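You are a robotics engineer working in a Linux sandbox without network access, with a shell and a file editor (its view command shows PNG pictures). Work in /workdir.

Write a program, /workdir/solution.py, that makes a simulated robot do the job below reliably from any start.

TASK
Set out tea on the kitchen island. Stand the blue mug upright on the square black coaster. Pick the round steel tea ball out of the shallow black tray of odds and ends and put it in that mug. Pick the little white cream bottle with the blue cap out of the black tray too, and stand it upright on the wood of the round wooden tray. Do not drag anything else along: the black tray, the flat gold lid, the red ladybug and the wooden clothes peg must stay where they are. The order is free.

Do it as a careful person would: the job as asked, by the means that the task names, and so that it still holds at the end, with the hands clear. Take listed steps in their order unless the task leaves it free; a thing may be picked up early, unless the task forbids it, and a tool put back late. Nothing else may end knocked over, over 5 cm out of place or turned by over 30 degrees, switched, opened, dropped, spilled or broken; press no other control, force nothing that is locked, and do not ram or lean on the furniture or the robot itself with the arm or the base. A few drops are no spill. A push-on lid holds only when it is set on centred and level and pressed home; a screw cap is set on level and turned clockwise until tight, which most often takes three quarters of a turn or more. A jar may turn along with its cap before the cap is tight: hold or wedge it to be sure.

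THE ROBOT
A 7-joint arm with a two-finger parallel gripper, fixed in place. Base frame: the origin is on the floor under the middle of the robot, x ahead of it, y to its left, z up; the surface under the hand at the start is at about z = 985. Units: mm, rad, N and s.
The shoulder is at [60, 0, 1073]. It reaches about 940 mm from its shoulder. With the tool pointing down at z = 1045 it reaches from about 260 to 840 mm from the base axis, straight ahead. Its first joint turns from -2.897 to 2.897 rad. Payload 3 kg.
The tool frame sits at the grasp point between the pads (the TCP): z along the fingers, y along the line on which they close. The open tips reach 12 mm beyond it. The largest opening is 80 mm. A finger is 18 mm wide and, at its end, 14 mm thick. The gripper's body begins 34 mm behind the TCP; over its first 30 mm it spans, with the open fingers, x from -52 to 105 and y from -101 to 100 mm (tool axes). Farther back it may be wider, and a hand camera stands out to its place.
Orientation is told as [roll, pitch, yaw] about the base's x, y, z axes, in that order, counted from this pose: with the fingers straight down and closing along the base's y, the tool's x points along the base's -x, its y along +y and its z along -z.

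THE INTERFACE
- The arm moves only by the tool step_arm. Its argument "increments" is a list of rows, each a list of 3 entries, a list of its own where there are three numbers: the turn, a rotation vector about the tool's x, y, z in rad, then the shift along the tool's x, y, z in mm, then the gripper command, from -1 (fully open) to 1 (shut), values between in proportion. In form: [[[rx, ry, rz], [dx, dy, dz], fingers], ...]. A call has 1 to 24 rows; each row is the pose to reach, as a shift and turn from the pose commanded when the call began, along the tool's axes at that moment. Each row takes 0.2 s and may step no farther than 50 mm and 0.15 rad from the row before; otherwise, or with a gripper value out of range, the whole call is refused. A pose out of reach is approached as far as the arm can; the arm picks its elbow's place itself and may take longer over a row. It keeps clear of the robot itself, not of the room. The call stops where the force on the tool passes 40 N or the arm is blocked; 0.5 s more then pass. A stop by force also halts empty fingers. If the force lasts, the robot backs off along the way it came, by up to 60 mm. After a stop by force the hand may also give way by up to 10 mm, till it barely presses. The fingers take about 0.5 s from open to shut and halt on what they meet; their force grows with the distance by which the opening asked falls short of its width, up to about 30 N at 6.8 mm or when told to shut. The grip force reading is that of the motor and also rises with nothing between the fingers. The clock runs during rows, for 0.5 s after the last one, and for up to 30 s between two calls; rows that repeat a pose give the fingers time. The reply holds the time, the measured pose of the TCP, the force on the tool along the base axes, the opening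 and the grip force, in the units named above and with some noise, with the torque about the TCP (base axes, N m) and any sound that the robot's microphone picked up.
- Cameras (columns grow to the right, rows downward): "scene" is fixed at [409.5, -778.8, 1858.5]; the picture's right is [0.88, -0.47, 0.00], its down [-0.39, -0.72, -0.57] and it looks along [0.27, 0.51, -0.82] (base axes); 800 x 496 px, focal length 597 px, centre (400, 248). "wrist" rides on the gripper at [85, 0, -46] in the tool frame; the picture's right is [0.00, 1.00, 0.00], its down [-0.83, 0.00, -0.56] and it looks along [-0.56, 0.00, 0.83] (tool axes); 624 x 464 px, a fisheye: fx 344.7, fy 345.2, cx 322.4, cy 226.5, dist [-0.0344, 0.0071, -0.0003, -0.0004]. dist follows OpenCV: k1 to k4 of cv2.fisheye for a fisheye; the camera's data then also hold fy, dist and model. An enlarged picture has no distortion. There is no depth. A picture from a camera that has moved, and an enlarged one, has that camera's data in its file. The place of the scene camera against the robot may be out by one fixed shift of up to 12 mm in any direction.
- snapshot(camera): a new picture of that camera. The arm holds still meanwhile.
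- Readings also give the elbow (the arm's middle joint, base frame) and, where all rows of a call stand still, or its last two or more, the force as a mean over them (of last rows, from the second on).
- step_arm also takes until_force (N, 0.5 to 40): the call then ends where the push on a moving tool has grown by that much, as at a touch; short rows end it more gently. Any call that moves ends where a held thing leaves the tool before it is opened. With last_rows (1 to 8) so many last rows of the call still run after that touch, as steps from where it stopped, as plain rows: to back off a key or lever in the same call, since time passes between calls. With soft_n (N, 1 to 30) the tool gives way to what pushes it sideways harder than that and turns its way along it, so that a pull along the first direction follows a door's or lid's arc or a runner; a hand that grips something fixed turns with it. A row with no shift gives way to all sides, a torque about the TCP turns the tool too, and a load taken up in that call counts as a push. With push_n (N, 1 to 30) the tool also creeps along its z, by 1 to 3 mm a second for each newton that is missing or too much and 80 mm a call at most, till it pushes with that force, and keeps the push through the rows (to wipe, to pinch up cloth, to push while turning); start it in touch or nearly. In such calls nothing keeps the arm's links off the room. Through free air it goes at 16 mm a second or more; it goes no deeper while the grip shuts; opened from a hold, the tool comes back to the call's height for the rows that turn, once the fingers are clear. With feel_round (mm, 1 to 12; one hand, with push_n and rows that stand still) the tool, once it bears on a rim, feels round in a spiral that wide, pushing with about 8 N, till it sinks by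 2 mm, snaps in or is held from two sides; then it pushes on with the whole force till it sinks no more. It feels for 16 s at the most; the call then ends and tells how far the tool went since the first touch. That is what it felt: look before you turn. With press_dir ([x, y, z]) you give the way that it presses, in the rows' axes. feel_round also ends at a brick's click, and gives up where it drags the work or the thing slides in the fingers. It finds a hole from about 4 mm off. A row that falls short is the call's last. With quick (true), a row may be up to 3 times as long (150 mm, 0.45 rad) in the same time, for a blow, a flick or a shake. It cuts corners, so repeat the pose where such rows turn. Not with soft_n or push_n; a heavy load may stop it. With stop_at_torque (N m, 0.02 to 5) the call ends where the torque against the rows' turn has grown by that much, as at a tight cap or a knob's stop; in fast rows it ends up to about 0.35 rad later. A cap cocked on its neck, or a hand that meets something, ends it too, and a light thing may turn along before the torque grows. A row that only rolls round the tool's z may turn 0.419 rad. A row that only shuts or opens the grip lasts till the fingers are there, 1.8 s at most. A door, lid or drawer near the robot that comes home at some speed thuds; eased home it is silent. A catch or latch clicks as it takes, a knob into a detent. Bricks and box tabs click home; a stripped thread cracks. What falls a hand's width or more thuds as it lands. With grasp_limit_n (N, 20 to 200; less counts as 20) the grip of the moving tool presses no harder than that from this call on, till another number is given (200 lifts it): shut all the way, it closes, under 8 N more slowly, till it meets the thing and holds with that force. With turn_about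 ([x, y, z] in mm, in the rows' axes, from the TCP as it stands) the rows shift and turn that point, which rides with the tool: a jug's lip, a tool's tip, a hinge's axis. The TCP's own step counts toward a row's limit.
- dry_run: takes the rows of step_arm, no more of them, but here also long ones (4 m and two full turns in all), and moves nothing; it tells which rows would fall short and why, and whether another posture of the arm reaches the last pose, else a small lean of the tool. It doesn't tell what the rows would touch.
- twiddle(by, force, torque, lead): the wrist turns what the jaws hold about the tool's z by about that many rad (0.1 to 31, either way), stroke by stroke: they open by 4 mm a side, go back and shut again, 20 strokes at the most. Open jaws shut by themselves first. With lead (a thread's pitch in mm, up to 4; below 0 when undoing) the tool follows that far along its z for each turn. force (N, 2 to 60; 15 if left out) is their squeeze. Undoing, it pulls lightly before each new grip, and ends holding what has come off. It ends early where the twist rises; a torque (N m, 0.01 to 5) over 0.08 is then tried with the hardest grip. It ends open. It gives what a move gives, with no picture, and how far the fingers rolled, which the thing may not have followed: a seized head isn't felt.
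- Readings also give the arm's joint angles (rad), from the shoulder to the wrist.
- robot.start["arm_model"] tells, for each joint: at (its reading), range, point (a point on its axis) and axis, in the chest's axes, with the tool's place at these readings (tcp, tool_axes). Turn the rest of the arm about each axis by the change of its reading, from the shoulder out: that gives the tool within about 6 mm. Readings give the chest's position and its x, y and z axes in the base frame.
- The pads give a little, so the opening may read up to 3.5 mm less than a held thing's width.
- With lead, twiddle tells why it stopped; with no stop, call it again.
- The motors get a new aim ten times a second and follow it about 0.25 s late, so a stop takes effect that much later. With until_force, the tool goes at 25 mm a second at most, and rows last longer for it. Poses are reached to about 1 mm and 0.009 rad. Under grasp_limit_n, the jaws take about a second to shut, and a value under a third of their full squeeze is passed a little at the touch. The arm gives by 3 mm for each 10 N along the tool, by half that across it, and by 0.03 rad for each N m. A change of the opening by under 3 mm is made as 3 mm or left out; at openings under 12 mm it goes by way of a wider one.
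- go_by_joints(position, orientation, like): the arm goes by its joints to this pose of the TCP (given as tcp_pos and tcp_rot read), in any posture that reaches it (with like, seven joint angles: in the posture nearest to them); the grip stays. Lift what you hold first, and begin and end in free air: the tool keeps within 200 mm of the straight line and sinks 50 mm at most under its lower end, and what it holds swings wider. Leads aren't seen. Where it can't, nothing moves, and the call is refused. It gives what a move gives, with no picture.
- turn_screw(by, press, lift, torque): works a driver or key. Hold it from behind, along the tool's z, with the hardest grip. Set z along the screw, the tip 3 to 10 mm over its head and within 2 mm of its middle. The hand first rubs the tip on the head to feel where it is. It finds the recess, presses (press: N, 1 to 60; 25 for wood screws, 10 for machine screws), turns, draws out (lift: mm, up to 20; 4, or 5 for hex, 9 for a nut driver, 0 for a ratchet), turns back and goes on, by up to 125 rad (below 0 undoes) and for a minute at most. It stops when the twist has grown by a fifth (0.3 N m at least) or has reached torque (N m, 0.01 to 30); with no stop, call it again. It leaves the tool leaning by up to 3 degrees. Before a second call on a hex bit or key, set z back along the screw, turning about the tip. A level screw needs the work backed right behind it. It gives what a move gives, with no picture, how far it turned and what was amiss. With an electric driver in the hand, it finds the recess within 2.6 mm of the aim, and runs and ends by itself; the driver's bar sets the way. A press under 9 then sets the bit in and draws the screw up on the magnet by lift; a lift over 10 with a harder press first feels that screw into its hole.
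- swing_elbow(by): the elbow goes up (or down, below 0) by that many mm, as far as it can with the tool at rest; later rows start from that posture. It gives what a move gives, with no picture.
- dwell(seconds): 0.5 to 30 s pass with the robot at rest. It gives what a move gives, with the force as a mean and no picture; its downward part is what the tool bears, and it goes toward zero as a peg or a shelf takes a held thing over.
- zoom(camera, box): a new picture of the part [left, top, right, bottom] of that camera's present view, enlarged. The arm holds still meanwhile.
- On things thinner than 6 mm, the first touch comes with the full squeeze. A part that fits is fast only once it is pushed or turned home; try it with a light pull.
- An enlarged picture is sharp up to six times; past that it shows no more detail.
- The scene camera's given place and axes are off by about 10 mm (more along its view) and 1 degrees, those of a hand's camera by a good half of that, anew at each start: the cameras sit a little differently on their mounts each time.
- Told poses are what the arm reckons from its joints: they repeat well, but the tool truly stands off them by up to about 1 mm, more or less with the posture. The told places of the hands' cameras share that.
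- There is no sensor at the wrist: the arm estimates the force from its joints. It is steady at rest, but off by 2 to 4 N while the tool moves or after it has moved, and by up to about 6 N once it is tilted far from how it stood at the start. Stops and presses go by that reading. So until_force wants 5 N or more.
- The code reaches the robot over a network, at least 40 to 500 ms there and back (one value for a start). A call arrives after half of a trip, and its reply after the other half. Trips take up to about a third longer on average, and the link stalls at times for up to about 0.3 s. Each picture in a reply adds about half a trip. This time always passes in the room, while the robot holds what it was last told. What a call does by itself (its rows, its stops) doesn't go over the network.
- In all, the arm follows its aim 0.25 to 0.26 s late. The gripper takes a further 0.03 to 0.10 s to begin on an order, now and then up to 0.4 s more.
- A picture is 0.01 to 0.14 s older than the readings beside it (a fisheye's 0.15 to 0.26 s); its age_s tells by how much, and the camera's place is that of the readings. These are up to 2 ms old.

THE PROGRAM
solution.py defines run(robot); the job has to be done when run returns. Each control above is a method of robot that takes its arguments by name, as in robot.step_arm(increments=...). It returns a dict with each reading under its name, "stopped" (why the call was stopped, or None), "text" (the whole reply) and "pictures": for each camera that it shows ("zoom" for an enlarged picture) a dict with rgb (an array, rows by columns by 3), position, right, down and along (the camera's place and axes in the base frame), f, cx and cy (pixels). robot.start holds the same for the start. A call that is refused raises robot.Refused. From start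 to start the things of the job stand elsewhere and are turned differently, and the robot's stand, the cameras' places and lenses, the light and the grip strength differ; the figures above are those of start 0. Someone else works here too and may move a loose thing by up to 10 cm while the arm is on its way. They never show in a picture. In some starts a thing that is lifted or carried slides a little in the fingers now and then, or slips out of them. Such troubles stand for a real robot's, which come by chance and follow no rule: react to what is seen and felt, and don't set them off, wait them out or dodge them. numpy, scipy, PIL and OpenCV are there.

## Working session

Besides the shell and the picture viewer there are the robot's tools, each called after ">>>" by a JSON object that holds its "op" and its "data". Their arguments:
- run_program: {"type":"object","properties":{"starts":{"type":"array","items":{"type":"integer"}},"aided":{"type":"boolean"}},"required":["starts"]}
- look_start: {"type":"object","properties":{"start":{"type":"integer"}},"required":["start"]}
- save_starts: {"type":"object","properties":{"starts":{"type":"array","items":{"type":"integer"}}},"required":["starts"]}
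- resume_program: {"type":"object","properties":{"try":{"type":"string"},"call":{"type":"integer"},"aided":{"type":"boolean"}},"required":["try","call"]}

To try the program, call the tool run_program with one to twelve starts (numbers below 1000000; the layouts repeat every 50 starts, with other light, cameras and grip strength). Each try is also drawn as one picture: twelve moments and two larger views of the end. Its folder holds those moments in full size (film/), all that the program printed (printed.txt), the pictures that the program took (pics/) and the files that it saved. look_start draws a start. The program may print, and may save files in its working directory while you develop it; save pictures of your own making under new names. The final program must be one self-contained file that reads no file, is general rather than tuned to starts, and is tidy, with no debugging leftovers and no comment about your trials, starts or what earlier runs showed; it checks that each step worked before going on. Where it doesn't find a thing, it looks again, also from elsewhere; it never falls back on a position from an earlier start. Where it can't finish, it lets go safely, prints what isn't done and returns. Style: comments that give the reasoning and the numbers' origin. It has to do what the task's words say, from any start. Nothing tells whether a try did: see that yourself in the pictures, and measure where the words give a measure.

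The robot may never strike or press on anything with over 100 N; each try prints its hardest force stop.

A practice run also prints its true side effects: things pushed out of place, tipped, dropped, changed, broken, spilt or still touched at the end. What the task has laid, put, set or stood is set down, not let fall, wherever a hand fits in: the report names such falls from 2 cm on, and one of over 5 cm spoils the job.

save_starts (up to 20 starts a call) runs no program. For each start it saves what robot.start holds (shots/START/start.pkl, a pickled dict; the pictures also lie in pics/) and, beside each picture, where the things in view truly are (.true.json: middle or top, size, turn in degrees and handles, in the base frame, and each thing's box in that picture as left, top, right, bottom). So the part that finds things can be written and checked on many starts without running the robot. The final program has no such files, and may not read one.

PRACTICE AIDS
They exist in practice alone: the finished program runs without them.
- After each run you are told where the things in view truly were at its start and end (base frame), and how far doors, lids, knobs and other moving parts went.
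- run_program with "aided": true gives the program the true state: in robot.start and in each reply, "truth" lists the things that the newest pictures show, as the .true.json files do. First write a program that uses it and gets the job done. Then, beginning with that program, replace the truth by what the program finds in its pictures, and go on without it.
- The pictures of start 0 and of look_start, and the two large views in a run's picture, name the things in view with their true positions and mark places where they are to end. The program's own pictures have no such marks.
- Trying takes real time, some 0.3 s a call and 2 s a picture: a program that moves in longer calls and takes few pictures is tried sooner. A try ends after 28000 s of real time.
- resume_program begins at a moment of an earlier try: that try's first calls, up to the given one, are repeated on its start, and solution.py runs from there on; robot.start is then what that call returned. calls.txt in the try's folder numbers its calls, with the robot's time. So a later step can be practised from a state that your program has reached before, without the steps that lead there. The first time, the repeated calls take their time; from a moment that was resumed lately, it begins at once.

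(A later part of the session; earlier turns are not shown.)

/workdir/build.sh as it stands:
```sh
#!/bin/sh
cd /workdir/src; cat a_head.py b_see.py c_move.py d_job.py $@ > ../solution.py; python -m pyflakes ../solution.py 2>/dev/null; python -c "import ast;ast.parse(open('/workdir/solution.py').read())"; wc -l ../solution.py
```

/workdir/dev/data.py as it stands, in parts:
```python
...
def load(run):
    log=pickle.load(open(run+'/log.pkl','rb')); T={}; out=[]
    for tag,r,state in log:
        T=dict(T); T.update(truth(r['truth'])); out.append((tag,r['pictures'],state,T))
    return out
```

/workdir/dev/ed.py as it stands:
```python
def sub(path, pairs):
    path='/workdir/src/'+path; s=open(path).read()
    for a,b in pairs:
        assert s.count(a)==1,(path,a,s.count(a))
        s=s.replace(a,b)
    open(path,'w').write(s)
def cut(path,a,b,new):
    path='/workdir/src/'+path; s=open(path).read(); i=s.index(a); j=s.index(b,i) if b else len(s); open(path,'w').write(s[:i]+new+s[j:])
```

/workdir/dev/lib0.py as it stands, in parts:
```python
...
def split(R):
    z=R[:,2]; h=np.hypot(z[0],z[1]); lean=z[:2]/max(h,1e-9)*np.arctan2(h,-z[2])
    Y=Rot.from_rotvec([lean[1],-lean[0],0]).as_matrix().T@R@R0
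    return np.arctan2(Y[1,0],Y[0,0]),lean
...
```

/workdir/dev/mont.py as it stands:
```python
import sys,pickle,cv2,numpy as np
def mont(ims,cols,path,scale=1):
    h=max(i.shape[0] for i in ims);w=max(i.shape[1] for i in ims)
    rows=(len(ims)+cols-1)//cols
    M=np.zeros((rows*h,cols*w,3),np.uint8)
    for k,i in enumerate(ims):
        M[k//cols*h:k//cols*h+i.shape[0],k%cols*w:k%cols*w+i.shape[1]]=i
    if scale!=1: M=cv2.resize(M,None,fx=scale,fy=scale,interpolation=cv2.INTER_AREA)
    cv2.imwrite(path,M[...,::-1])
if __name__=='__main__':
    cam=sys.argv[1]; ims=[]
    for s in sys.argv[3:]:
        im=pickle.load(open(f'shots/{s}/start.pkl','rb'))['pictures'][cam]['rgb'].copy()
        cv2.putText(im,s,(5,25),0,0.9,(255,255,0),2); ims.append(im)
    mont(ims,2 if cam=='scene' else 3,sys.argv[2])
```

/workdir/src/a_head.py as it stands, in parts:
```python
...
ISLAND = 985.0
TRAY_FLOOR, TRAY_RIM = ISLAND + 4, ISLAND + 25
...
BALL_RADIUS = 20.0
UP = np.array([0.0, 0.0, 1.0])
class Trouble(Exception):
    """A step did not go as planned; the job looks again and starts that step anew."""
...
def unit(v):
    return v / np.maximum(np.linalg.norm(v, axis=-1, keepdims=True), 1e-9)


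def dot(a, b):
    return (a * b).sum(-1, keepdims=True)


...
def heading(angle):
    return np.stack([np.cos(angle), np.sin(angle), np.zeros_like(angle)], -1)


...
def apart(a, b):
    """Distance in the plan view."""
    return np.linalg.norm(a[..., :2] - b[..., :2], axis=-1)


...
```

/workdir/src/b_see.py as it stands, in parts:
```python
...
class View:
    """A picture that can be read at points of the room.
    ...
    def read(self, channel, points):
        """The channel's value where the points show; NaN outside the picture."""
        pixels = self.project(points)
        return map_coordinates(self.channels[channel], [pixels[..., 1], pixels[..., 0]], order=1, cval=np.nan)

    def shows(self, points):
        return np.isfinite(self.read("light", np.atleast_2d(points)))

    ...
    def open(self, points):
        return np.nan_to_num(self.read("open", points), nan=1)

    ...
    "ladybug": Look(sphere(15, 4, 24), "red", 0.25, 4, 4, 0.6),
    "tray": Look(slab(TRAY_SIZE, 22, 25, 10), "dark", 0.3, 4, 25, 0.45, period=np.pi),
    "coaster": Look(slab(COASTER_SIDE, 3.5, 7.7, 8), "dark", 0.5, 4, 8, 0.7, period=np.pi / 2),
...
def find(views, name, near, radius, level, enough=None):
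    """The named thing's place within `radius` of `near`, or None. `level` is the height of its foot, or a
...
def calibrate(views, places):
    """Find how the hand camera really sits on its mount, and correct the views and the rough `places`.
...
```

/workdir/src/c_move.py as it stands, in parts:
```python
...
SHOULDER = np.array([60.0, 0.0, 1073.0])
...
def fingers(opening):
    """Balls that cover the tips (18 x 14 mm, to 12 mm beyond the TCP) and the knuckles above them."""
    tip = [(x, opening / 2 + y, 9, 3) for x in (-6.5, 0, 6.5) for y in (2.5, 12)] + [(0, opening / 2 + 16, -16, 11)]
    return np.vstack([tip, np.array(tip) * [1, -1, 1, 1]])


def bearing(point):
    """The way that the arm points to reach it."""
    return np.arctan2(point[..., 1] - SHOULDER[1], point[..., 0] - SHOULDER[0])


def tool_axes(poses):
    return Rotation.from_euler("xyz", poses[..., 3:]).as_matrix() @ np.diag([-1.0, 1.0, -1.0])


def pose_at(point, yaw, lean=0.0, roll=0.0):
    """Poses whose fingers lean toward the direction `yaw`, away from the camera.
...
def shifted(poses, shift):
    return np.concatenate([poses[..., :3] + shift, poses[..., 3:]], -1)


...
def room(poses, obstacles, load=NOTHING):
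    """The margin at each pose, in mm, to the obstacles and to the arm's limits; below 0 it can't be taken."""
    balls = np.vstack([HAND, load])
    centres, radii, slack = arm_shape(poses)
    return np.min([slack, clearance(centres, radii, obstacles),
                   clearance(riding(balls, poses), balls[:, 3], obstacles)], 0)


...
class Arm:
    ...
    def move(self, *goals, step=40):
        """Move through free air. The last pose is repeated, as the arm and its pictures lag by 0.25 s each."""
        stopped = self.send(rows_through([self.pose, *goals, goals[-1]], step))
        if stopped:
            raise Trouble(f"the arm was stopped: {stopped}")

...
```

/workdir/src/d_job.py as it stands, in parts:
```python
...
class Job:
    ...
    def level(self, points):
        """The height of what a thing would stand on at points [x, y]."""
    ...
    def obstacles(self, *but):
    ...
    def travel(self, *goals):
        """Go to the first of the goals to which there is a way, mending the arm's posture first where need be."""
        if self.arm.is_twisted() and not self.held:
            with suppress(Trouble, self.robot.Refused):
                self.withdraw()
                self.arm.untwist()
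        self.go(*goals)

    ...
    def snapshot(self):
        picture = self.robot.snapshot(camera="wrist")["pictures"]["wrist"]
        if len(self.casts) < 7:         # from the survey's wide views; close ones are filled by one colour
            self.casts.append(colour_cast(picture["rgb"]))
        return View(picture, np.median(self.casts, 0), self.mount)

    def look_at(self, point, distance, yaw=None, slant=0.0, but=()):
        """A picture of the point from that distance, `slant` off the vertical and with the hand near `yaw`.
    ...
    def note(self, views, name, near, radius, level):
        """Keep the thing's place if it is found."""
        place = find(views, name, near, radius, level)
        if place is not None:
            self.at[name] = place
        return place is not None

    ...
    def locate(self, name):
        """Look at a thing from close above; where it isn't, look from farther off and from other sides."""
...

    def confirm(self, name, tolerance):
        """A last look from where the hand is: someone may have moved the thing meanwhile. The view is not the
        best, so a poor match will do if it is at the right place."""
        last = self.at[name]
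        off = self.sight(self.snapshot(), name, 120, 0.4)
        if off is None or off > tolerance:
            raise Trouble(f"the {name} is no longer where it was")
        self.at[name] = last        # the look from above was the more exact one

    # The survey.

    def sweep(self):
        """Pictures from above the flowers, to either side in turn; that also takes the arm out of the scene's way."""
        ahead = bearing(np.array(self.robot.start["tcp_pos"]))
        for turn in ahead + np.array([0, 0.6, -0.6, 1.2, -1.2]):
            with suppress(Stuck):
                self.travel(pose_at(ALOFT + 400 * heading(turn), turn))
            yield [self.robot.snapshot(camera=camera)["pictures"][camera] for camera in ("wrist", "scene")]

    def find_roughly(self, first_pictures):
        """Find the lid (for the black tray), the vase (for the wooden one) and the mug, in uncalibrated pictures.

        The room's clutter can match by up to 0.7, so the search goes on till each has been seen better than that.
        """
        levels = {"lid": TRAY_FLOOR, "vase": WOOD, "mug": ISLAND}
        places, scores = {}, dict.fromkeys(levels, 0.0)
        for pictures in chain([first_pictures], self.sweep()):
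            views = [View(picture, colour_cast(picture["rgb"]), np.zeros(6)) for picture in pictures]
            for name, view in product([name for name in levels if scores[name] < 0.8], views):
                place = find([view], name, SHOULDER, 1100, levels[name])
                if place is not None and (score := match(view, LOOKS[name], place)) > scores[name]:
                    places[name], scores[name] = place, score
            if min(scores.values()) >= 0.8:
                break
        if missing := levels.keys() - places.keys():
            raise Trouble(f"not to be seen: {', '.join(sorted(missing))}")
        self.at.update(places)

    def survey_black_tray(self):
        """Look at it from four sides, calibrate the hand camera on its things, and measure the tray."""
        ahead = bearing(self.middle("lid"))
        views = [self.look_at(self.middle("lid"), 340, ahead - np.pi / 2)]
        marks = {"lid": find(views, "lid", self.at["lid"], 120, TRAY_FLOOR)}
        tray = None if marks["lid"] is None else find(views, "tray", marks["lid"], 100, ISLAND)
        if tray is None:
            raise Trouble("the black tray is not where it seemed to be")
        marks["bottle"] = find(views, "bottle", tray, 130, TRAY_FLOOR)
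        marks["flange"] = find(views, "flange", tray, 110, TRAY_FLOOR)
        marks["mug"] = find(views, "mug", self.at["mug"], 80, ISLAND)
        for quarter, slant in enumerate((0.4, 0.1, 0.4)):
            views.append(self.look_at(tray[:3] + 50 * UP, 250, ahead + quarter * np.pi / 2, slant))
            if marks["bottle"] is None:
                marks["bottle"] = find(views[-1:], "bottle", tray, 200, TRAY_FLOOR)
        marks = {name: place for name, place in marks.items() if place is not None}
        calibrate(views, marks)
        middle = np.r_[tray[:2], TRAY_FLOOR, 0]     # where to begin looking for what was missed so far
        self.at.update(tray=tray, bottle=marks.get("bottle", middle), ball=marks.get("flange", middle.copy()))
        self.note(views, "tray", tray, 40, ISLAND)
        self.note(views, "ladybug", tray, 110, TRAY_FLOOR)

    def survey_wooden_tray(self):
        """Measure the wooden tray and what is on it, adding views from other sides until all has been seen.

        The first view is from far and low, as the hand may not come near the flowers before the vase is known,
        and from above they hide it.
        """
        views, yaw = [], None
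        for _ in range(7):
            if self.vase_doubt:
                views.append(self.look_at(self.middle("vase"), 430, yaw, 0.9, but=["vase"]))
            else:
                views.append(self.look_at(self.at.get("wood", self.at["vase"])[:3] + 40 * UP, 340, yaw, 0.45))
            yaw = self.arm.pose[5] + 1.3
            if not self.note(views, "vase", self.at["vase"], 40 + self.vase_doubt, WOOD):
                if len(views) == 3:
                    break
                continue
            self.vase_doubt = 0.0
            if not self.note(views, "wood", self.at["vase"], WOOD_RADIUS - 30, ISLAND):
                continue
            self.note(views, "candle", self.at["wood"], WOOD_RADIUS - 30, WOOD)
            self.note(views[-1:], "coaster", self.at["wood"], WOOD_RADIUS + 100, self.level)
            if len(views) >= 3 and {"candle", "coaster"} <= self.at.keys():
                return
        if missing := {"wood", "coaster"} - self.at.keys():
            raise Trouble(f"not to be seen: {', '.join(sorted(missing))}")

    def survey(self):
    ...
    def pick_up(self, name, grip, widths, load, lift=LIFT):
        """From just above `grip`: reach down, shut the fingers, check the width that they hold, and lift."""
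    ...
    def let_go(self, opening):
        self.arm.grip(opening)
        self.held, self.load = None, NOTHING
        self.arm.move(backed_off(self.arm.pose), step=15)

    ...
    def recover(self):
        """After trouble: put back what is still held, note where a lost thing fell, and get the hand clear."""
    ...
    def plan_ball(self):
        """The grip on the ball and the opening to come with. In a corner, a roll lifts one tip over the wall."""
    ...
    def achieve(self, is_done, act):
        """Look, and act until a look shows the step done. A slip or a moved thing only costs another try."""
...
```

```bash
cd /workdir; cat dev/sh.py; python dev/sh.py 027/157:0 027/116:16,17,35; grep -A3 -E '^#(1[5-9]|3[3-6]) ' runs/027_start116/out.txt | cut -c1-150
```

```text
import sys,pickle,glob; sys.path.insert(0,'/workdir/dev')
from mont import *
ims=[]
for arg in sys.argv[1:]:
    run,idx=arg.split(':'); log=pickle.load(open(glob.glob(f'/workdir/runs/{run.replace("/","_start")}')[0]+'/log.pkl','rb'))
    for i in idx.split(','):
        im=log[int(i)][1]['rgb'].copy(); cv2.putText(im,f'{run} #{i}',(5,22),0,.7,(255,255,0),2); ims.append(im); print(arg,i,log[int(i)][0],log[int(i)][4].round(2))
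mont(ims,min(3,len(ims)),'/workdir/dev/m1.png')
027/157:0 0 look_at<survey_black_tray<survey [ 0.07  0.   -0.04]
027/116:16,17,35 16 look_at<locate<bottle_is_set [ 0.09  0.   -0.  ]
027/116:16,17,35 17 confirm<set_bottle<achieve [ 0.09  0.   -0.  ]
027/116:16,17,35 35 confirm<set_bottle<achieve [ 0.09  0.   -0.  ]
#15 look_at<locate<locate_mug [ 189.  269. 1204.] [  0.  30. -40.] t 100.7
    find mug 1.00 err [1.  1.1 0. ] 
    handle 0.0
#16 look_at<locate<bottle_is_set [ 498.  430. 1232.] [  0.  30. -40.] t 104.3
    find bottle 1.00 err [ 1.1 -1.2  0. ] 
#17 confirm<set_bottle<achieve [ 454.  465. 1147.] [  0. -55. 100.] t 115.8
    find bottle 0.91 err [ 2.8 -9.6  0. ] 
Trouble: the bottle is no longer where it was
#18 look_at<locate<bottle_is_set [ 427.  508. 1232.] [  0.  30. 120.] t 121.9
    find bottle 1.00 err [ 1.2 -0.9  0. ] 
#19 confirm<set_bottle<achieve [ 455.  466. 1147.] [ -0. -55. 100.] t 129.1
    find bottle 0.91 err [ 3.4 -9.9  0. ] 
Trouble: the bottle is no longer where it was
#20 look_at<locate<bottle_is_set [ 427.  508. 1232.] [ -0.  30. 120.] t 135.1
--
#33 confirm<set_bottle<achieve [ 455.  466. 1147.] [  0. -55. 100.] t 221.3
    find bottle 0.91 err [  3.2 -10.    0. ] 
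Trouble: the bottle is no longer where it was
#34 look_at<locate<bottle_is_set [ 427.  507. 1232.] [  0.  30. 120.] t 227.4
    find bottle 1.00 err [ 1.2 -0.8  0. ] 
#35 confirm<set_bottle<achieve [ 455.  466. 1147.] [ -1. -55. 100.] t 234.5
    find bottle 0.83 err [ 2.1 -4.6  0. ] 
    arm [453.6, 466.3, 1097.0] w 17.5 F [3.6, 0.1, -1.6] 
REL #36 bottle lifted lean 55 w 17.5 [-0. -1. -0.] tilt 0
```

View /workdir/dev/m1.png

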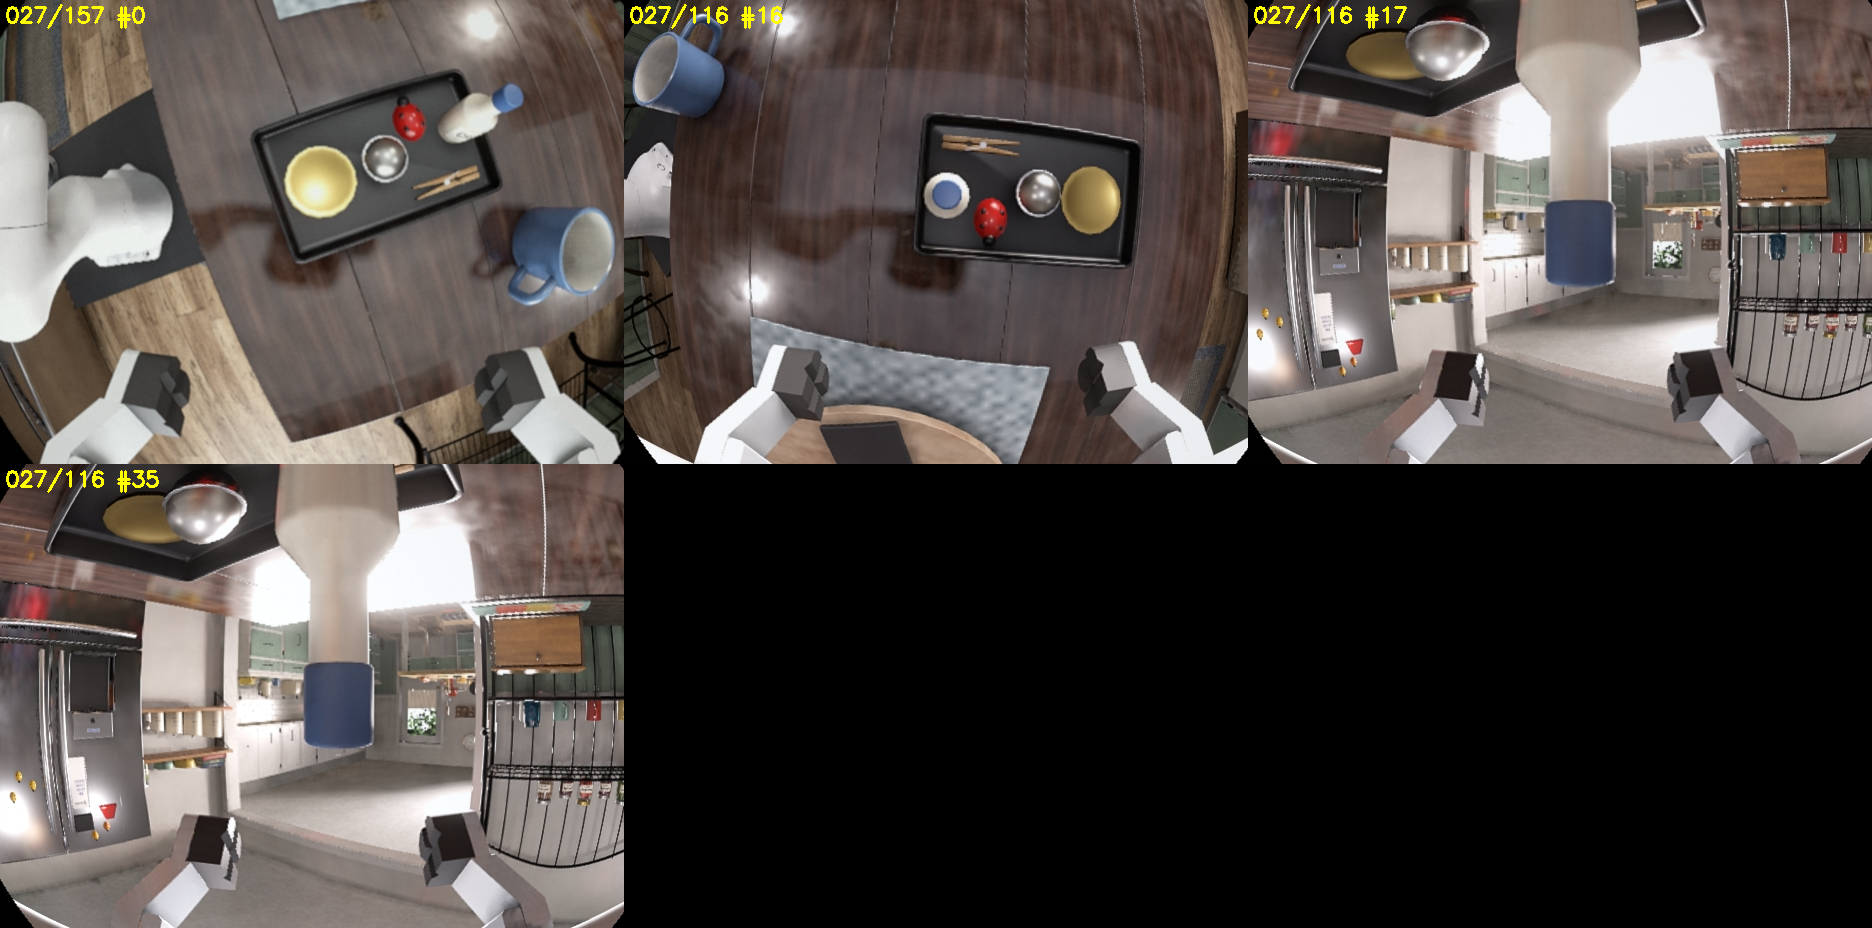

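```bash
cd /workdir; sed -n '/^#16 /,/^#61 /p' runs/027_start156/out.txt | cut -c1-130 | grep -v 'find mug\|handle' | head -120; python dev/sh.py 027/156:21,22,24,25,27,29
```

```text
#16 look_at<locate<ball_is_in [ 195.  308. 1137.] [  0.  30. 160.] t 119.0
    find ball 0.95 err [ 0.9 -1.9 -0. ] 
#17 confirm<put_ball_in<achieve [ 248.  290. 1070.] [ 0. -0. 40.] t 126.2
    find ball 0.65 err [ 1.5 -1.1 -0. ] 
    arm [249.4, 289.1, 1016.6] w 40.3 F [0.2, -0.7, 0.7] 
    arm [249.4, 288.9, 1058.0] w 0.0 F [0.3, -1.3, 0.2] stopped in row 5: the held thing left the tool; the commande
Trouble: the arm was stopped: stopped in row 5: the held thing left the tool; the commanded pose is now the measured one
    arm [249.3, 289.1, 1057.9] w 0.0 F [0.2, -1.1, 0.2] 
   ~ ball [-22.  27.  -3.] z 986.0 tilt 115
#18 look_at<locate<locate_mug [ 539.  418. 1204.] [  0.  30. 100.] t 141.0
#19 look_at<locate<ball_is_in [ 240.  346. 1136.] [ -0.  30. 100.] t 144.5
    find ball 0.52 err [ 0.8 -0.9  3. ] NO
#20 look_at<locate<ball_is_in [ 256.  292. 1205.] [  0.  10. 210.] t 150.4
    find ball 0.74 err [ 1.6 -1.5  3. ] 
#21 look_at<locate<ball_is_in [ 166.  281. 1147.] [ -0.  20. 210.] t 153.3
    find ball 0.56 err [ 1.4 -1.2  3. ] 
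#22 confirm<put_ball_in<achieve [ 241.  300. 1068.] [20. -0. 40.] t 162.3
    find ball 0.49 err [-3.9 -1.6  3. ] 
Trouble: the ball is no longer where it was
#23 look_at<locate<locate_mug [ 538.  419. 1204.] [ -0.  30. 100.] t 169.2
#24 look_at<locate<ball_is_in [ 212.  373. 1138.] [  0.  30. 100.] t 172.9
    find ball 0.54 err [-0.3 -0.1  3. ] NO
#25 look_at<locate<ball_is_in [ 221.  316. 1220.] [ -0.   0. 210.] t 179.1
    find ball 0.64 err [ 1.8 -1.1  3. ] 
#26 look_at<locate<ball_is_in [ 166.  281. 1147.] [ -0.  20. 210.] t 182.1
    find ball 0.51 err [ 1.6 -1.1  3. ] NO
#27 look_at<locate<ball_is_in [ 221.  321. 1207.] [ -0.  10. -30.] t 192.2
    find ball 0.58 err [-90.3 -13.9  -1. ] 
#28 look_at<locate<ball_is_in [ 186.  275. 1133.] [ -0.  30. -30.] t 195.2
    find ball 0.43 err [-52.2  18.7  -1. ] NO
#29 look_at<locate<ball_is_in [ 134.  296. 1201.] [-0. 10. 80.] t 201.0
    find ball 0.62 err [-12.7 128.2  -1. ] 
#30 look_at<locate<ball_is_in [ 225.  517. 1143.] [ 0. 20. 80.] t 204.6
    find ball 0.38 err [-26.5 121.   -1. ] NO
#31 look_at<locate<ball_is_in [ 220.  448. 1202.] [  0.  10. 190.] t 210.1
    find ball 0.70 err [ 2.2 -1.3  3. ] 
#32 look_at<locate<ball_is_in [ 172.  307. 1137.] [  0.  30. 190.] t 213.2
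    find ball 0.47 err [ 1.5 -0.9  3. ] NO
Trouble: the ball is not to be seen
#33 look_at<locate<set_mug [  94.  521. 1147.] [  0.  30. 240.] t 218.2
    find coaster 1.00 err [ 0.5 -1.4  0. ] 
#34 look_at<locate<locate_mug [ 499.  331. 1203.] [  0.  30. 210.] t 222.7
#35 confirm<set_mug<achieve [ 578.  334. 1112.] [  0. -20.  61.] t 231.8
    arm [581.6, 340.8, 1055.3] w 5.6 F [0.8, 1.1, 1.9] 
REL #36 mug lifted lean 20 w 5.6 [ 0. -3.  2.] tilt 3
   ~ mug [-328.  151.   17.] z 1002.0 tilt 2
#37 set_mug<achieve<run [ 257.  504. 1075.] [  1. -20.  80.] t 243.9
REL #38 mug hover lean 20 w 5.6 [ 1. -3.  2.] tilt 2
    arm [177.4, 595.6, 1095.4] w 5.6 F [0.6, -0.1, -1.8] stopped in row 9: the force on the tool changed by as much a
    arm [177.4, 595.5, 1095.3] w 5.6 F [0.4, -0.1, -2.3] stopped in row 4: the force on the tool changed by as much a
    arm [176.6, 595.6, 1095.4] w 25.4 F [0.9, 0.0, -1.1] 
   ~ mug [-77.  90.  22.] z 1024.0 tilt 0
#39 look_at<locate<mug_is_set [  92.  522. 1238.] [  0.  30. 240.] t 263.7
#40 look_at<mug_is_set<achieve [  88.  508. 1216.] [  0.  30. 240.] t 265.8
    find coaster 0.89 err [ 0.9 -0.4  0. ] 
#41 look_at<locate<bottle_is_set [ -47.  585. 1259.] [  0.  30. 160.] t 272.0
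    find bottle 1.00 err [ 0.4 -0.6  0. ] 
#42 look_at<locate<locate_mug [  96.  521. 1239.] [  0.  30. 240.] t 276.8
#43 look_at<locate<ball_is_in [ 166.  281. 1146.] [ -0.  20. 210.] t 280.2
    find ball 0.55 err [ 1.8 -1.2  3. ] NO
#44 look_at<locate<ball_is_in [ 222.  321. 1206.] [ -0.  10. -30.] t 290.1
    find ball 0.55 err [-91.6 -12.2  -1. ] NO
#45 look_at<locate<ball_is_in [ 224.  293. 1254.] [ 0. 10. 80.] t 295.9
    find ball 0.74 err [ 74.  151.4  -1. ] 
#46 look_at<locate<ball_is_in [ 313.  540. 1141.] [-0. 20. 80.] t 300.0
    find ball 0.41 err [ 56.5 146.6  -1. ] NO
#47 look_at<locate<ball_is_in [ 308.  471. 1202.] [  0.  10. 190.] t 305.6
    find ball 0.70 err [ 0.6 -3.1  3. ] 
#48 look_at<locate<ball_is_in [ 169.  304. 1136.] [  0.  30. 190.] t 309.2
    find ball 0.50 err [ 0.7 -1.   3. ] NO
#49 look_at<locate<ball_is_in [ 280.  222. 1190.] [ -1.  30. -60.] t 319.2
    find ball 0.51 err [ 137.1 -148.8   -1. ] NO
#50 look_at<locate<ball_is_in [ 211.  297. 1253.] [-0. 10. 50.] t 325.5
    find ball 0.61 err [ 35.  176.7  -1. ] 
#51 look_at<locate<ball_is_in [ 298.  539. 1132.] [-0. 30. 50.] t 329.7
    find ball 0.45 err [ 50.7 167.1  -1. ] NO
Trouble: the ball is not to be seen
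#52 look_at<locate<mug_is_set [ 233.  570. 1239.] [ -1.  30. -20.] t 335.4
#53 look_at<mug_is_set<achieve [ 244.  567. 1215.] [  0.  30. -20.] t 337.5
    find coaster 0.82 err [ 0.4 -0.5  0. ] 
#54 look_at<locate<bottle_is_set [ -47.  585. 1259.] [  0.  30. 160.] t 348.4
    find bottle 1.00 err [ 0.9 -0.2  0. ] 
UNTWIST [0.653, -0.284, 0.394, 1.37, 0.119, 2.023, -1.707] -> [1.218, -0.255, -0.01, 1.374, -0.009, 2.014, -1.59] [205.0, 372.6, 1
#55 look_at<locate<locate_mug [  96.  520. 1240.] [  0.  30. 240.] t 358.6
#56 look_at<locate<ball_is_in [ 225.  433. 1142.] [ -0.  20. 240.] t 361.4
    find ball 0.51 err [ 10.2 168.6  -1. ] NO
#57 look_at<locate<ball_is_in [ 253.  496. 1202.] [ -0.  10. -10.] t 371.7
    find ball 0.64 err [ 1.6 -0.1  3. ] 
#58 look_at<locate<ball_is_in [ 284.  308. 1136.] [  0.  30. -10.] t 375.0
    find ball 0.63 err [ 1.7 -0.6  3. ] 
#59 confirm<put_ball_in<achieve [ 246.  307. 1067.] [20.  0. 60.] t 380.9
    find ball 0.55 err [1.6 2.7 3. ] 
    arm [229.4, 316.9, 1019.1] w 36.6 F [-1.6, -1.5, 6.3] 
REL #60 ball lifted lean -0 w 34.4 [1. 1. 5.] tilt 128
   ~ ball [-81. 288. 143.] z 1129.0 tilt 128
#61 put_ball_in<achieve<run [ 142.  598. 1163.] [  0. -35.  60.] t 392.4
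027/156:21,22,24,25,27,29 21 look_at<locate<ball_is_in [ 0.07  0.   -0.04]
027/156:21,22,24,25,27,29 22 confirm<put_ball_in<achieve [ 0.07  0.   -0.04]
027/156:21,22,24,25,27,29 24 look_at<locate<ball_is_in [ 0.07  0.   -0.04]
027/156:21,22,24,25,27,29 25 look_at<locate<ball_is_in [ 0.07  0.   -0.04]
027/156:21,22,24,25,27,29 27 look_at<locate<ball_is_in [ 0.07  0.   -0.04]
027/156:21,22,24,25,27,29 29 look_at<locate<ball_is_in [ 0.07  0.   -0.04]
```

View /workdir/dev/m1.png

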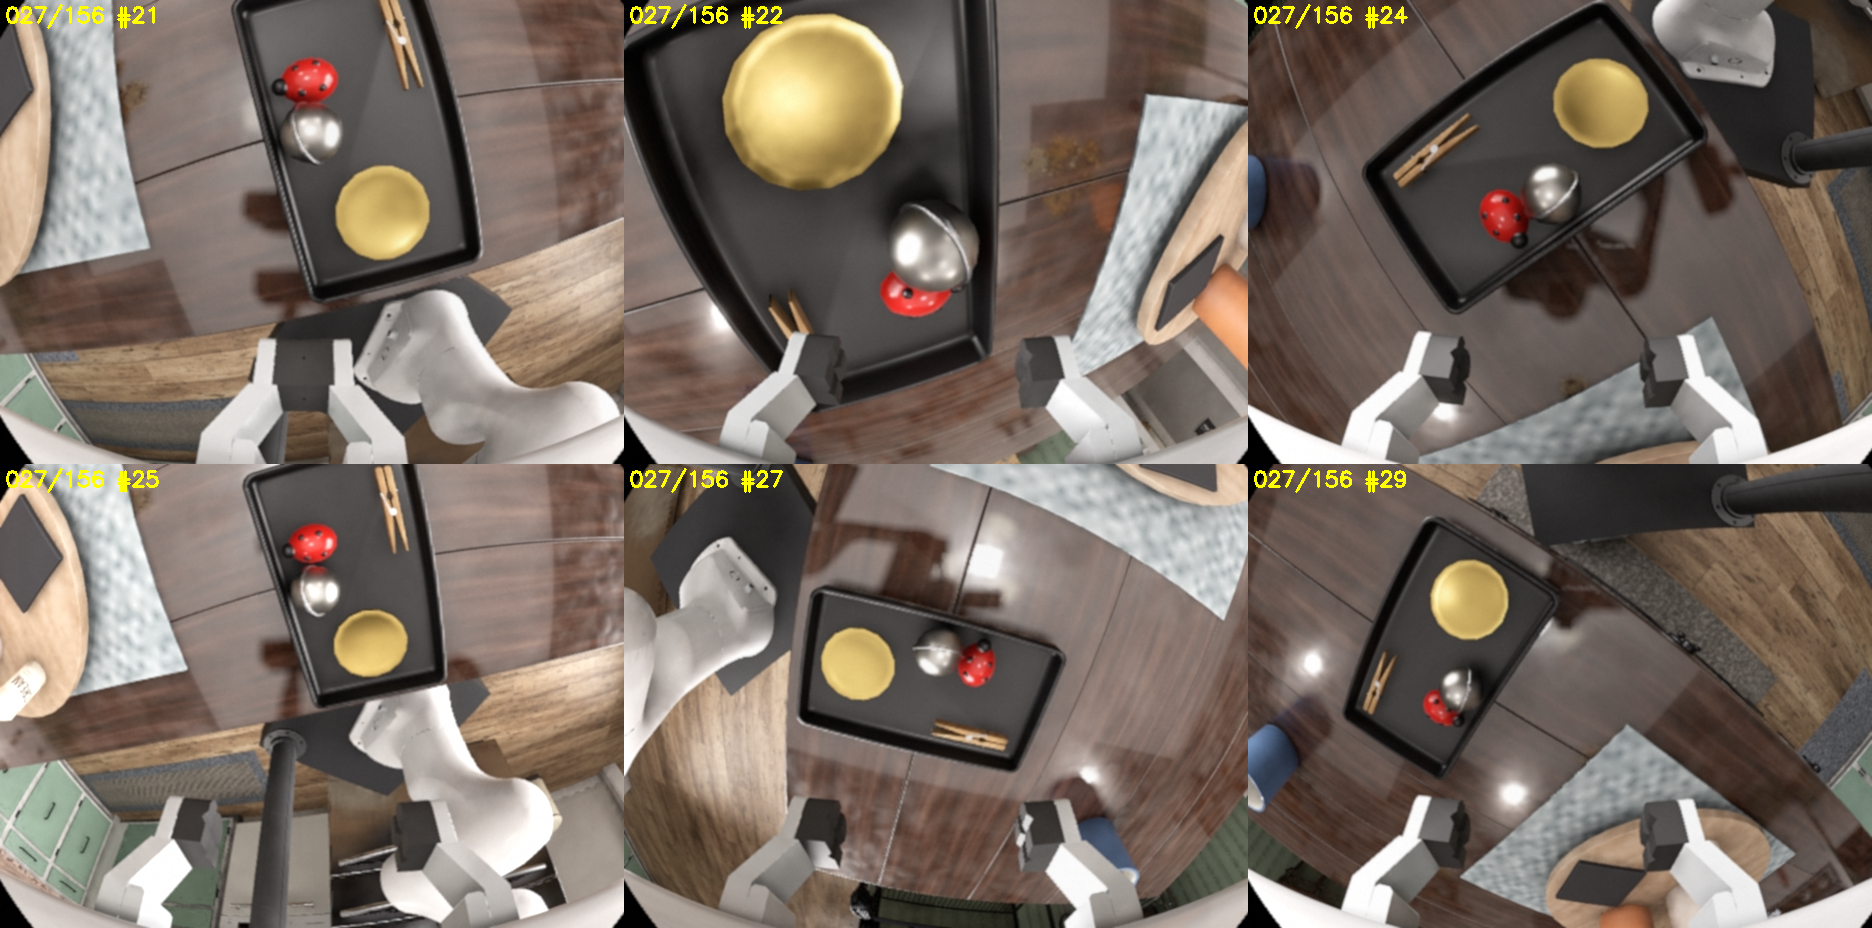

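```bash
cd /workdir; cat src/x1.py src/x2.py | head -70; cat > dev/t_ball2.py <<'E'
import sys,glob; A=sys.argv[1:]; sys.argv=['x']
exec(open('/workdir/dev/sim.py').read().split("class FakeArm")[0])
D=[]
for d in sorted(glob.glob('/workdir/runs/*/log.pkl')):
    try: log=pickle.load(open(d,'rb'))
    except Exception as e: continue
    n=0;m=0
    for i,e in enumerate(log):
        if len(e)<6: continue
        tag,pic,T,mount,cast,at=e
        if 'ball' not in T or 'tray' not in at or 'dist' not in pic or not mount.any(): continue
        b=T['ball']
        if len(b)<5 or b[2]>995 or ('mug' in T and apart(b,T['mug'])<40): continue
        v=View(pic,cast,mount); c=b[:3]+20*UP
        if not v.shows(c)[0] or np.linalg.norm(v.eye-c)>420: continue
        if not('ball' in tag or 'experiment' in tag): continue
        if 'mug' in tag: continue
        D.append((d.split('/')[-2],i,tag,pic,b,mount,cast,at)); n+=1; m+=b[4]>20
    if n: print(d.split('/')[-2],n,m,end='; ')
pickle.dump(D,open('/workdir/dev/balls2.pkl','wb')); print(len(D))
E
OMP_NUM_THREADS=1 python dev/t_ball2.py
```

```text
def experiment(robot):
    job = Job(robot); job.vase_doubt = 0
    S = {}
    def truth():
        r = robot.snapshot(camera="wrist")
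        for o in r["truth"]:
            S[o["name"]] = o
        o = S["mug"]; y = np.radians(o["yaw"])
        return np.r_[np.array(o["centre"][:2]) - 19.5 * heading(y)[:2], o["centre"][2] - 46, y], o["tilt"]
    for o in robot.start["truth"]: S[o["name"]] = o
    o = S["mug"]; y = np.radians(o["yaw"]); home = np.r_[np.array(o["centre"][:2]) - 19.5 * heading(y)[:2], ISLAND, y]
    w = S["wooden turntable tray"]; a = np.radians(w["yaw"])
    job.at = dict(mug=home.copy(), wood=np.r_[w["centre"][:2], ISLAND, 0], vase=np.r_[np.array(w["centre"][:2]) + 70 * heading(a)[:2], WOOD, 0],
                  bottle=np.r_[S["miniature bottle"]["centre"][:2], TRAY_FLOOR, 0])
    job.arm.take(robot.swing_elbow(by=200))
    for lean in np.radians([0, 10, 20, 27, 34, 40, 46, -10, -20, -30]):
        mug = job.at["mug"]
        best = None
        for side in (1, -1):
            picks = rim_grip(mug, YAWS, lean, side)
            m = np.minimum(np.minimum(room_to_grip(picks, 60, job.obstacles("mug"), 26), 30), 100 * (np.abs(wrap(YAWS + side * np.pi / 2 - mug[3])) - 1.2)) - job.turning(picks)
            if best is None or m.max() > best[0]: best = m.max(), picks[m.argmax()]
        pick = best[1]; job.arm.opening = 26
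        try:
            job.travel(backed_off(pick))
            job.arm.move(pick, step=10)
            t = job.arm.feel(shifted(pick, -28 * UP), 7)
            print("PROBE lean %.0f touch %s depth %.1f" % (np.degrees(lean), t, ISLAND + MUG_HEIGHT - job.arm.pose[2]), job.arm.readings["ft_force"], job.arm.readings["wrist_torque"])
            truth()
            job.arm.move(shifted(job.arm.pose, 4 * UP))
            print("PROBE    width", job.arm.grip(0), job.arm.readings["ft_force"])
            job.let_go(26)
        except Trouble as t:
            print("PROBE trouble", t); job.rise(1150)
        job.look_at(job.middle("mug"), 250, but=["mug"]); q, tilt = truth(); print("PROBE    moved", (q - mug).round(2)); job.at["mug"] = np.r_[q[:2], ISLAND, q[3]]


def run(robot):
    arm = Arm(robot); yaw, lean = arm.pose[5], -arm.pose[4]
    def truth():
        for cam in ("scene", "wrist"):
            for o in robot.snapshot(camera=cam)["truth"]:
                if o["name"] == "mug":
                    y = np.radians(o["yaw"])
                    return np.r_[np.array(o["centre"][:2]) - 19.5 * heading(y)[:2], o["centre"][2] - 46, y], o["tilt"]
    A, B = np.array([560, 715, ISLAND]), np.array([660, 540, ISLAND])
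    mug, _ = truth()
    side = np.sign(np.cross(heading(yaw), arm.pose[:3] - mug[:3])[2])
    for n in range(14):
        H = (18, 30)[n % 2]
        mug[2] = ISLAND
        pick = rim_grip(mug, yaw, lean, side); arm.opening = 26; log = "H %d" % H
        arm.move(backed_off(pick)); arm.move(pick, step=12); arm.grip(0)
        a, b = [shifted(pick, q - mug[:3] + H * UP) for q in (A, B)]
        try:
            arm.move(shifted(pick, H * UP), step=12)
            arm.move(b, a, b, a, step=30)
            q, tilt = truth(); log += " held w %.1f slid %.0f tilt %d" % (arm.width, ISLAND + H - q[2], tilt)
            arm.feel(shifted(a, -(H + 8) * UP), 7)
        except Trouble as t:
            log += " LOST " + str(t)[20:70]
        arm.grip(26); arm.move(backed_off(arm.pose, 40))
        mug, tilt = truth(); print(log, "| end tilt", tilt, "hdl %.0f" % np.degrees(mug[3]))
        if tilt > 10: break
010_start0 2 0; 010_start12 2 0; 011_start1 2 0; 011_start10 2 0; 011_start14 2 0; 011_start16 2 0; 011_start17 2 0; 011_start18 2 0; 011_start19 2 0; 011_start7 2 0; 011_start9 2 0; 015_start14 2 0; 015_start15 2 0; 015_start16 2 0; 015_start3 2 0; 015_start5 2 0; 015_start9 2 0; 018_start15 2 0; 018_start16 2 0; 018_start18 2 0; 018_start3 2 0; 018_start59 2 0; 018_start66 2 0; 019_start50 2 0; 019_start51 5 3; 019_start52 2 0; 019_start54 2 0; 019_start56 2 0; 019_start58 2 0; 019_start60 5 3; 019_start61 2 0; 019_start62 2 0; 019_start63 2 0; 019_start69 2 0; 019_start9 2 0; 023_start15 2 0; 023_start16 2 0; 023_start54 2 0; 023_start58 2 0; 023_start60 2 0; 023_start63 2 0; 024_start100 2 0; 024_start101 2 0; 024_start103 2 0; 024_start105 2 0; 024_start107 2 0; 024_start109 2 0; 024_start110 2 0; 024_start112 2 0; 024_start114 6 4; 024_start116 2 0; 024_start117 2 0; 024_start119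 2 0; 027_start110 2 0; 027_start114 2 0; 027_start116 2 0; 027_start119 2 0; 027_start152 2 0; 027_start154 2 0; 027_start156 25 23; 027_start162 2 0; 155
```

```bash
cd /workdir/dev; python - <<'E'
from ed import *
sub('d_job.py',[
('''        ahead = bearing(np.array(self.robot.start["tcp_pos"]))
        for turn in ahead + np.array([0, 0.6, -0.6, 1.2, -1.2]):
            with suppress(Stuck):
''','''        ahead = bearing(np.array(self.robot.start["tcp_pos"]))
        for turn in np.clip(ahead + np.array([0, 0.6, -0.6, 1.2, -1.2]), -1.6, 1.6):        # short of the mast
            with suppress(Trouble):
'''),
('''        The room's clutter can match by up to 0.7, so the search goes on till each has been seen better than that.
''','''        The room's clutter can match by up to 0.7, so the search goes on till each has been seen clearly better.
'''),
('if scores[name] < 0.8], views)','if scores[name] < 0.76], views)'),
('if min(scores.values()) >= 0.8:','if min(scores.values()) >= 0.76:'),
])
cut('d_job.py','    def survey_black_tray(self):','    def survey_wooden_tray','''    def survey_black_tray(self):
        """Look at it from four sides, calibrate the hand camera on its things, and measure the tray.

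        The tray is known to be round the lid, so its best match counts even if it is poor, as before calibration.
        """
        ahead = bearing(self.middle("lid"))
        views = [self.look_at(self.middle("lid"), 340, ahead - np.pi / 2)]
        marks = {"lid": find(views, "lid", self.at["lid"], 120, TRAY_FLOOR, 0.5)}
        tray = None if marks["lid"] is None else find(views, "tray", marks["lid"], 100, ISLAND, 0.15)
        if tray is None:
            raise Trouble("the black tray is not where it seemed to be")
        marks["bottle"] = find(views, "bottle", tray, 130, TRAY_FLOOR)
        marks["flange"] = find(views, "flange", tray, 110, TRAY_FLOOR)
        marks["mug"] = find(views, "mug", self.at["mug"], 80, ISLAND)
        for quarter, slant in enumerate((0.4, 0.1, 0.4)):
            views.append(self.look_at(tray[:3] + 50 * UP, 250, ahead + quarter * np.pi / 2, slant))
            if marks["bottle"] is None:
                marks["bottle"] = find(views[-1:], "bottle", tray, 200, TRAY_FLOOR)
        marks = {name: place for name, place in marks.items() if place is not None}
        calibrate(views, marks)
        if not self.note(views, "tray", marks["lid"], 100, ISLAND):
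            raise Trouble("the black tray is not to be seen")
        self.note(views, "ladybug", self.at["tray"], 110, TRAY_FLOOR)
        middle = np.r_[self.at["tray"][:2], TRAY_FLOOR, 0]      # where to begin looking for what was missed so far
        self.at.update(bottle=marks.get("bottle", middle), ball=marks.get("flange", middle.copy()))

''')
cut('d_job.py','    def confirm(self, name, tolerance):','    # The survey.','''    def confirm(self, name, tolerance):
        """A last look from where the hand is: someone may have moved the thing meanwhile.

        The view is not the best, so a poor match will do if it is at the right place. Along the line of sight
        that place is told some three times less well than across it.
        """
        view, last, middle = self.snapshot(), self.at[name], self.middle(name)
        seen = self.sight(view, name, 120, 0.4) is not None
        shift, sight = self.middle(name) - middle, unit(middle - view.eye)
        if not seen or np.linalg.norm(shift - 2 / 3 * dot(shift, sight) * sight) > tolerance:
            raise Trouble(f"the {name} is no longer where it was")
        self.at[name] = last        # the look from above was the more exact one

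''')
sub('b_see.py',[('"dark", 0.3, 4, 25, 0.45, period=np.pi)','"dark", 0.3, 4, 25, 0.35, period=np.pi)')])
E
cd ..; cat > src/x4.py <<'E'


def experiment(robot):
    job = Job(robot); job.survey(); job.achieve(job.bottle_is_set, job.set_bottle)
    g = np.random.default_rng(int(abs(robot.start['pictures']['scene']['rgb'].sum())) % 9999)
    def truth():
        for cam in ('wrist', 'scene'):
            for o in robot.snapshot(camera=cam)['truth']:
                if o['name'] == 'tea ball':
                    p = np.array(o['centre'][:2], float)
                    return np.r_[p, job.level(p[None]), 0]
    job.locate('ball')
    for n in range(6):
        try:
            pick, job.arm.opening = job.plan_ball()
            job.travel(shifted(pick, -55 * tool_axes(pick)[:, 2])); job.snapshot()
            job.pick_up("ball", pick, (32, 45), np.array([[*job.middle("ball"), BALL_RADIUS + 2]]))
            print('XB picked', n, np.degrees(pick[3:]).round(), job.arm.opening, job.arm.width)
            tray = job.at['tray']
            for _ in range(200):
                if n < 3: p = tray[:3] + g.uniform(-85, 85) * heading(tray[3]) + g.uniform(-40, 40) * heading(tray[3] + np.pi / 2)
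                else: p = tray[:3] + g.uniform(0.4, 0.8) * (job.at[('mug', 'wood')[n % 2]][:3] - tray[:3]) + np.r_[g.uniform(-40, 40, 2), 0]
                p[2] = job.level(p[None])[0] + 50
                if n < 3 and min(apart(p, job.at['ladybug']) - 45, apart(p, job.at['lid']) - 30) < 0: continue
                pose = pose_at(p, g.uniform(0, 6.3), g.uniform(0.3, 0.9), g.uniform(-0.3, 0.3))
                if room(pose[None], job.obstacles('tray'), fingers(60))[0] > 6 and apart(p, SHOULDER) > 330: break
            job.travel(shifted(pose, 25 * UP)); job.arm.move(pose); job.let_go(60)
            job.at['ball'] = np.r_[p[:2], job.level(p[None]), 0]
        except Trouble as t:
            print('XB trouble', t); job.recover()
        job.look_at(job.middle('ball'), 300, None, 0.1); q = truth()
        if q is None: print('XB gone'); break
        job.at['ball'] = q; print('XB at', q.round())
        for d, turn, slant in ((210, 0, 0), (270, 2, .3), (210, 2, .3), (320, 2, .3)):
            job.look_at(job.middle('ball'), d, job.arm.pose[5] + turn, slant)
E
./build.sh z_dev.py x4.py
```

```text
1406 ../solution.py
```

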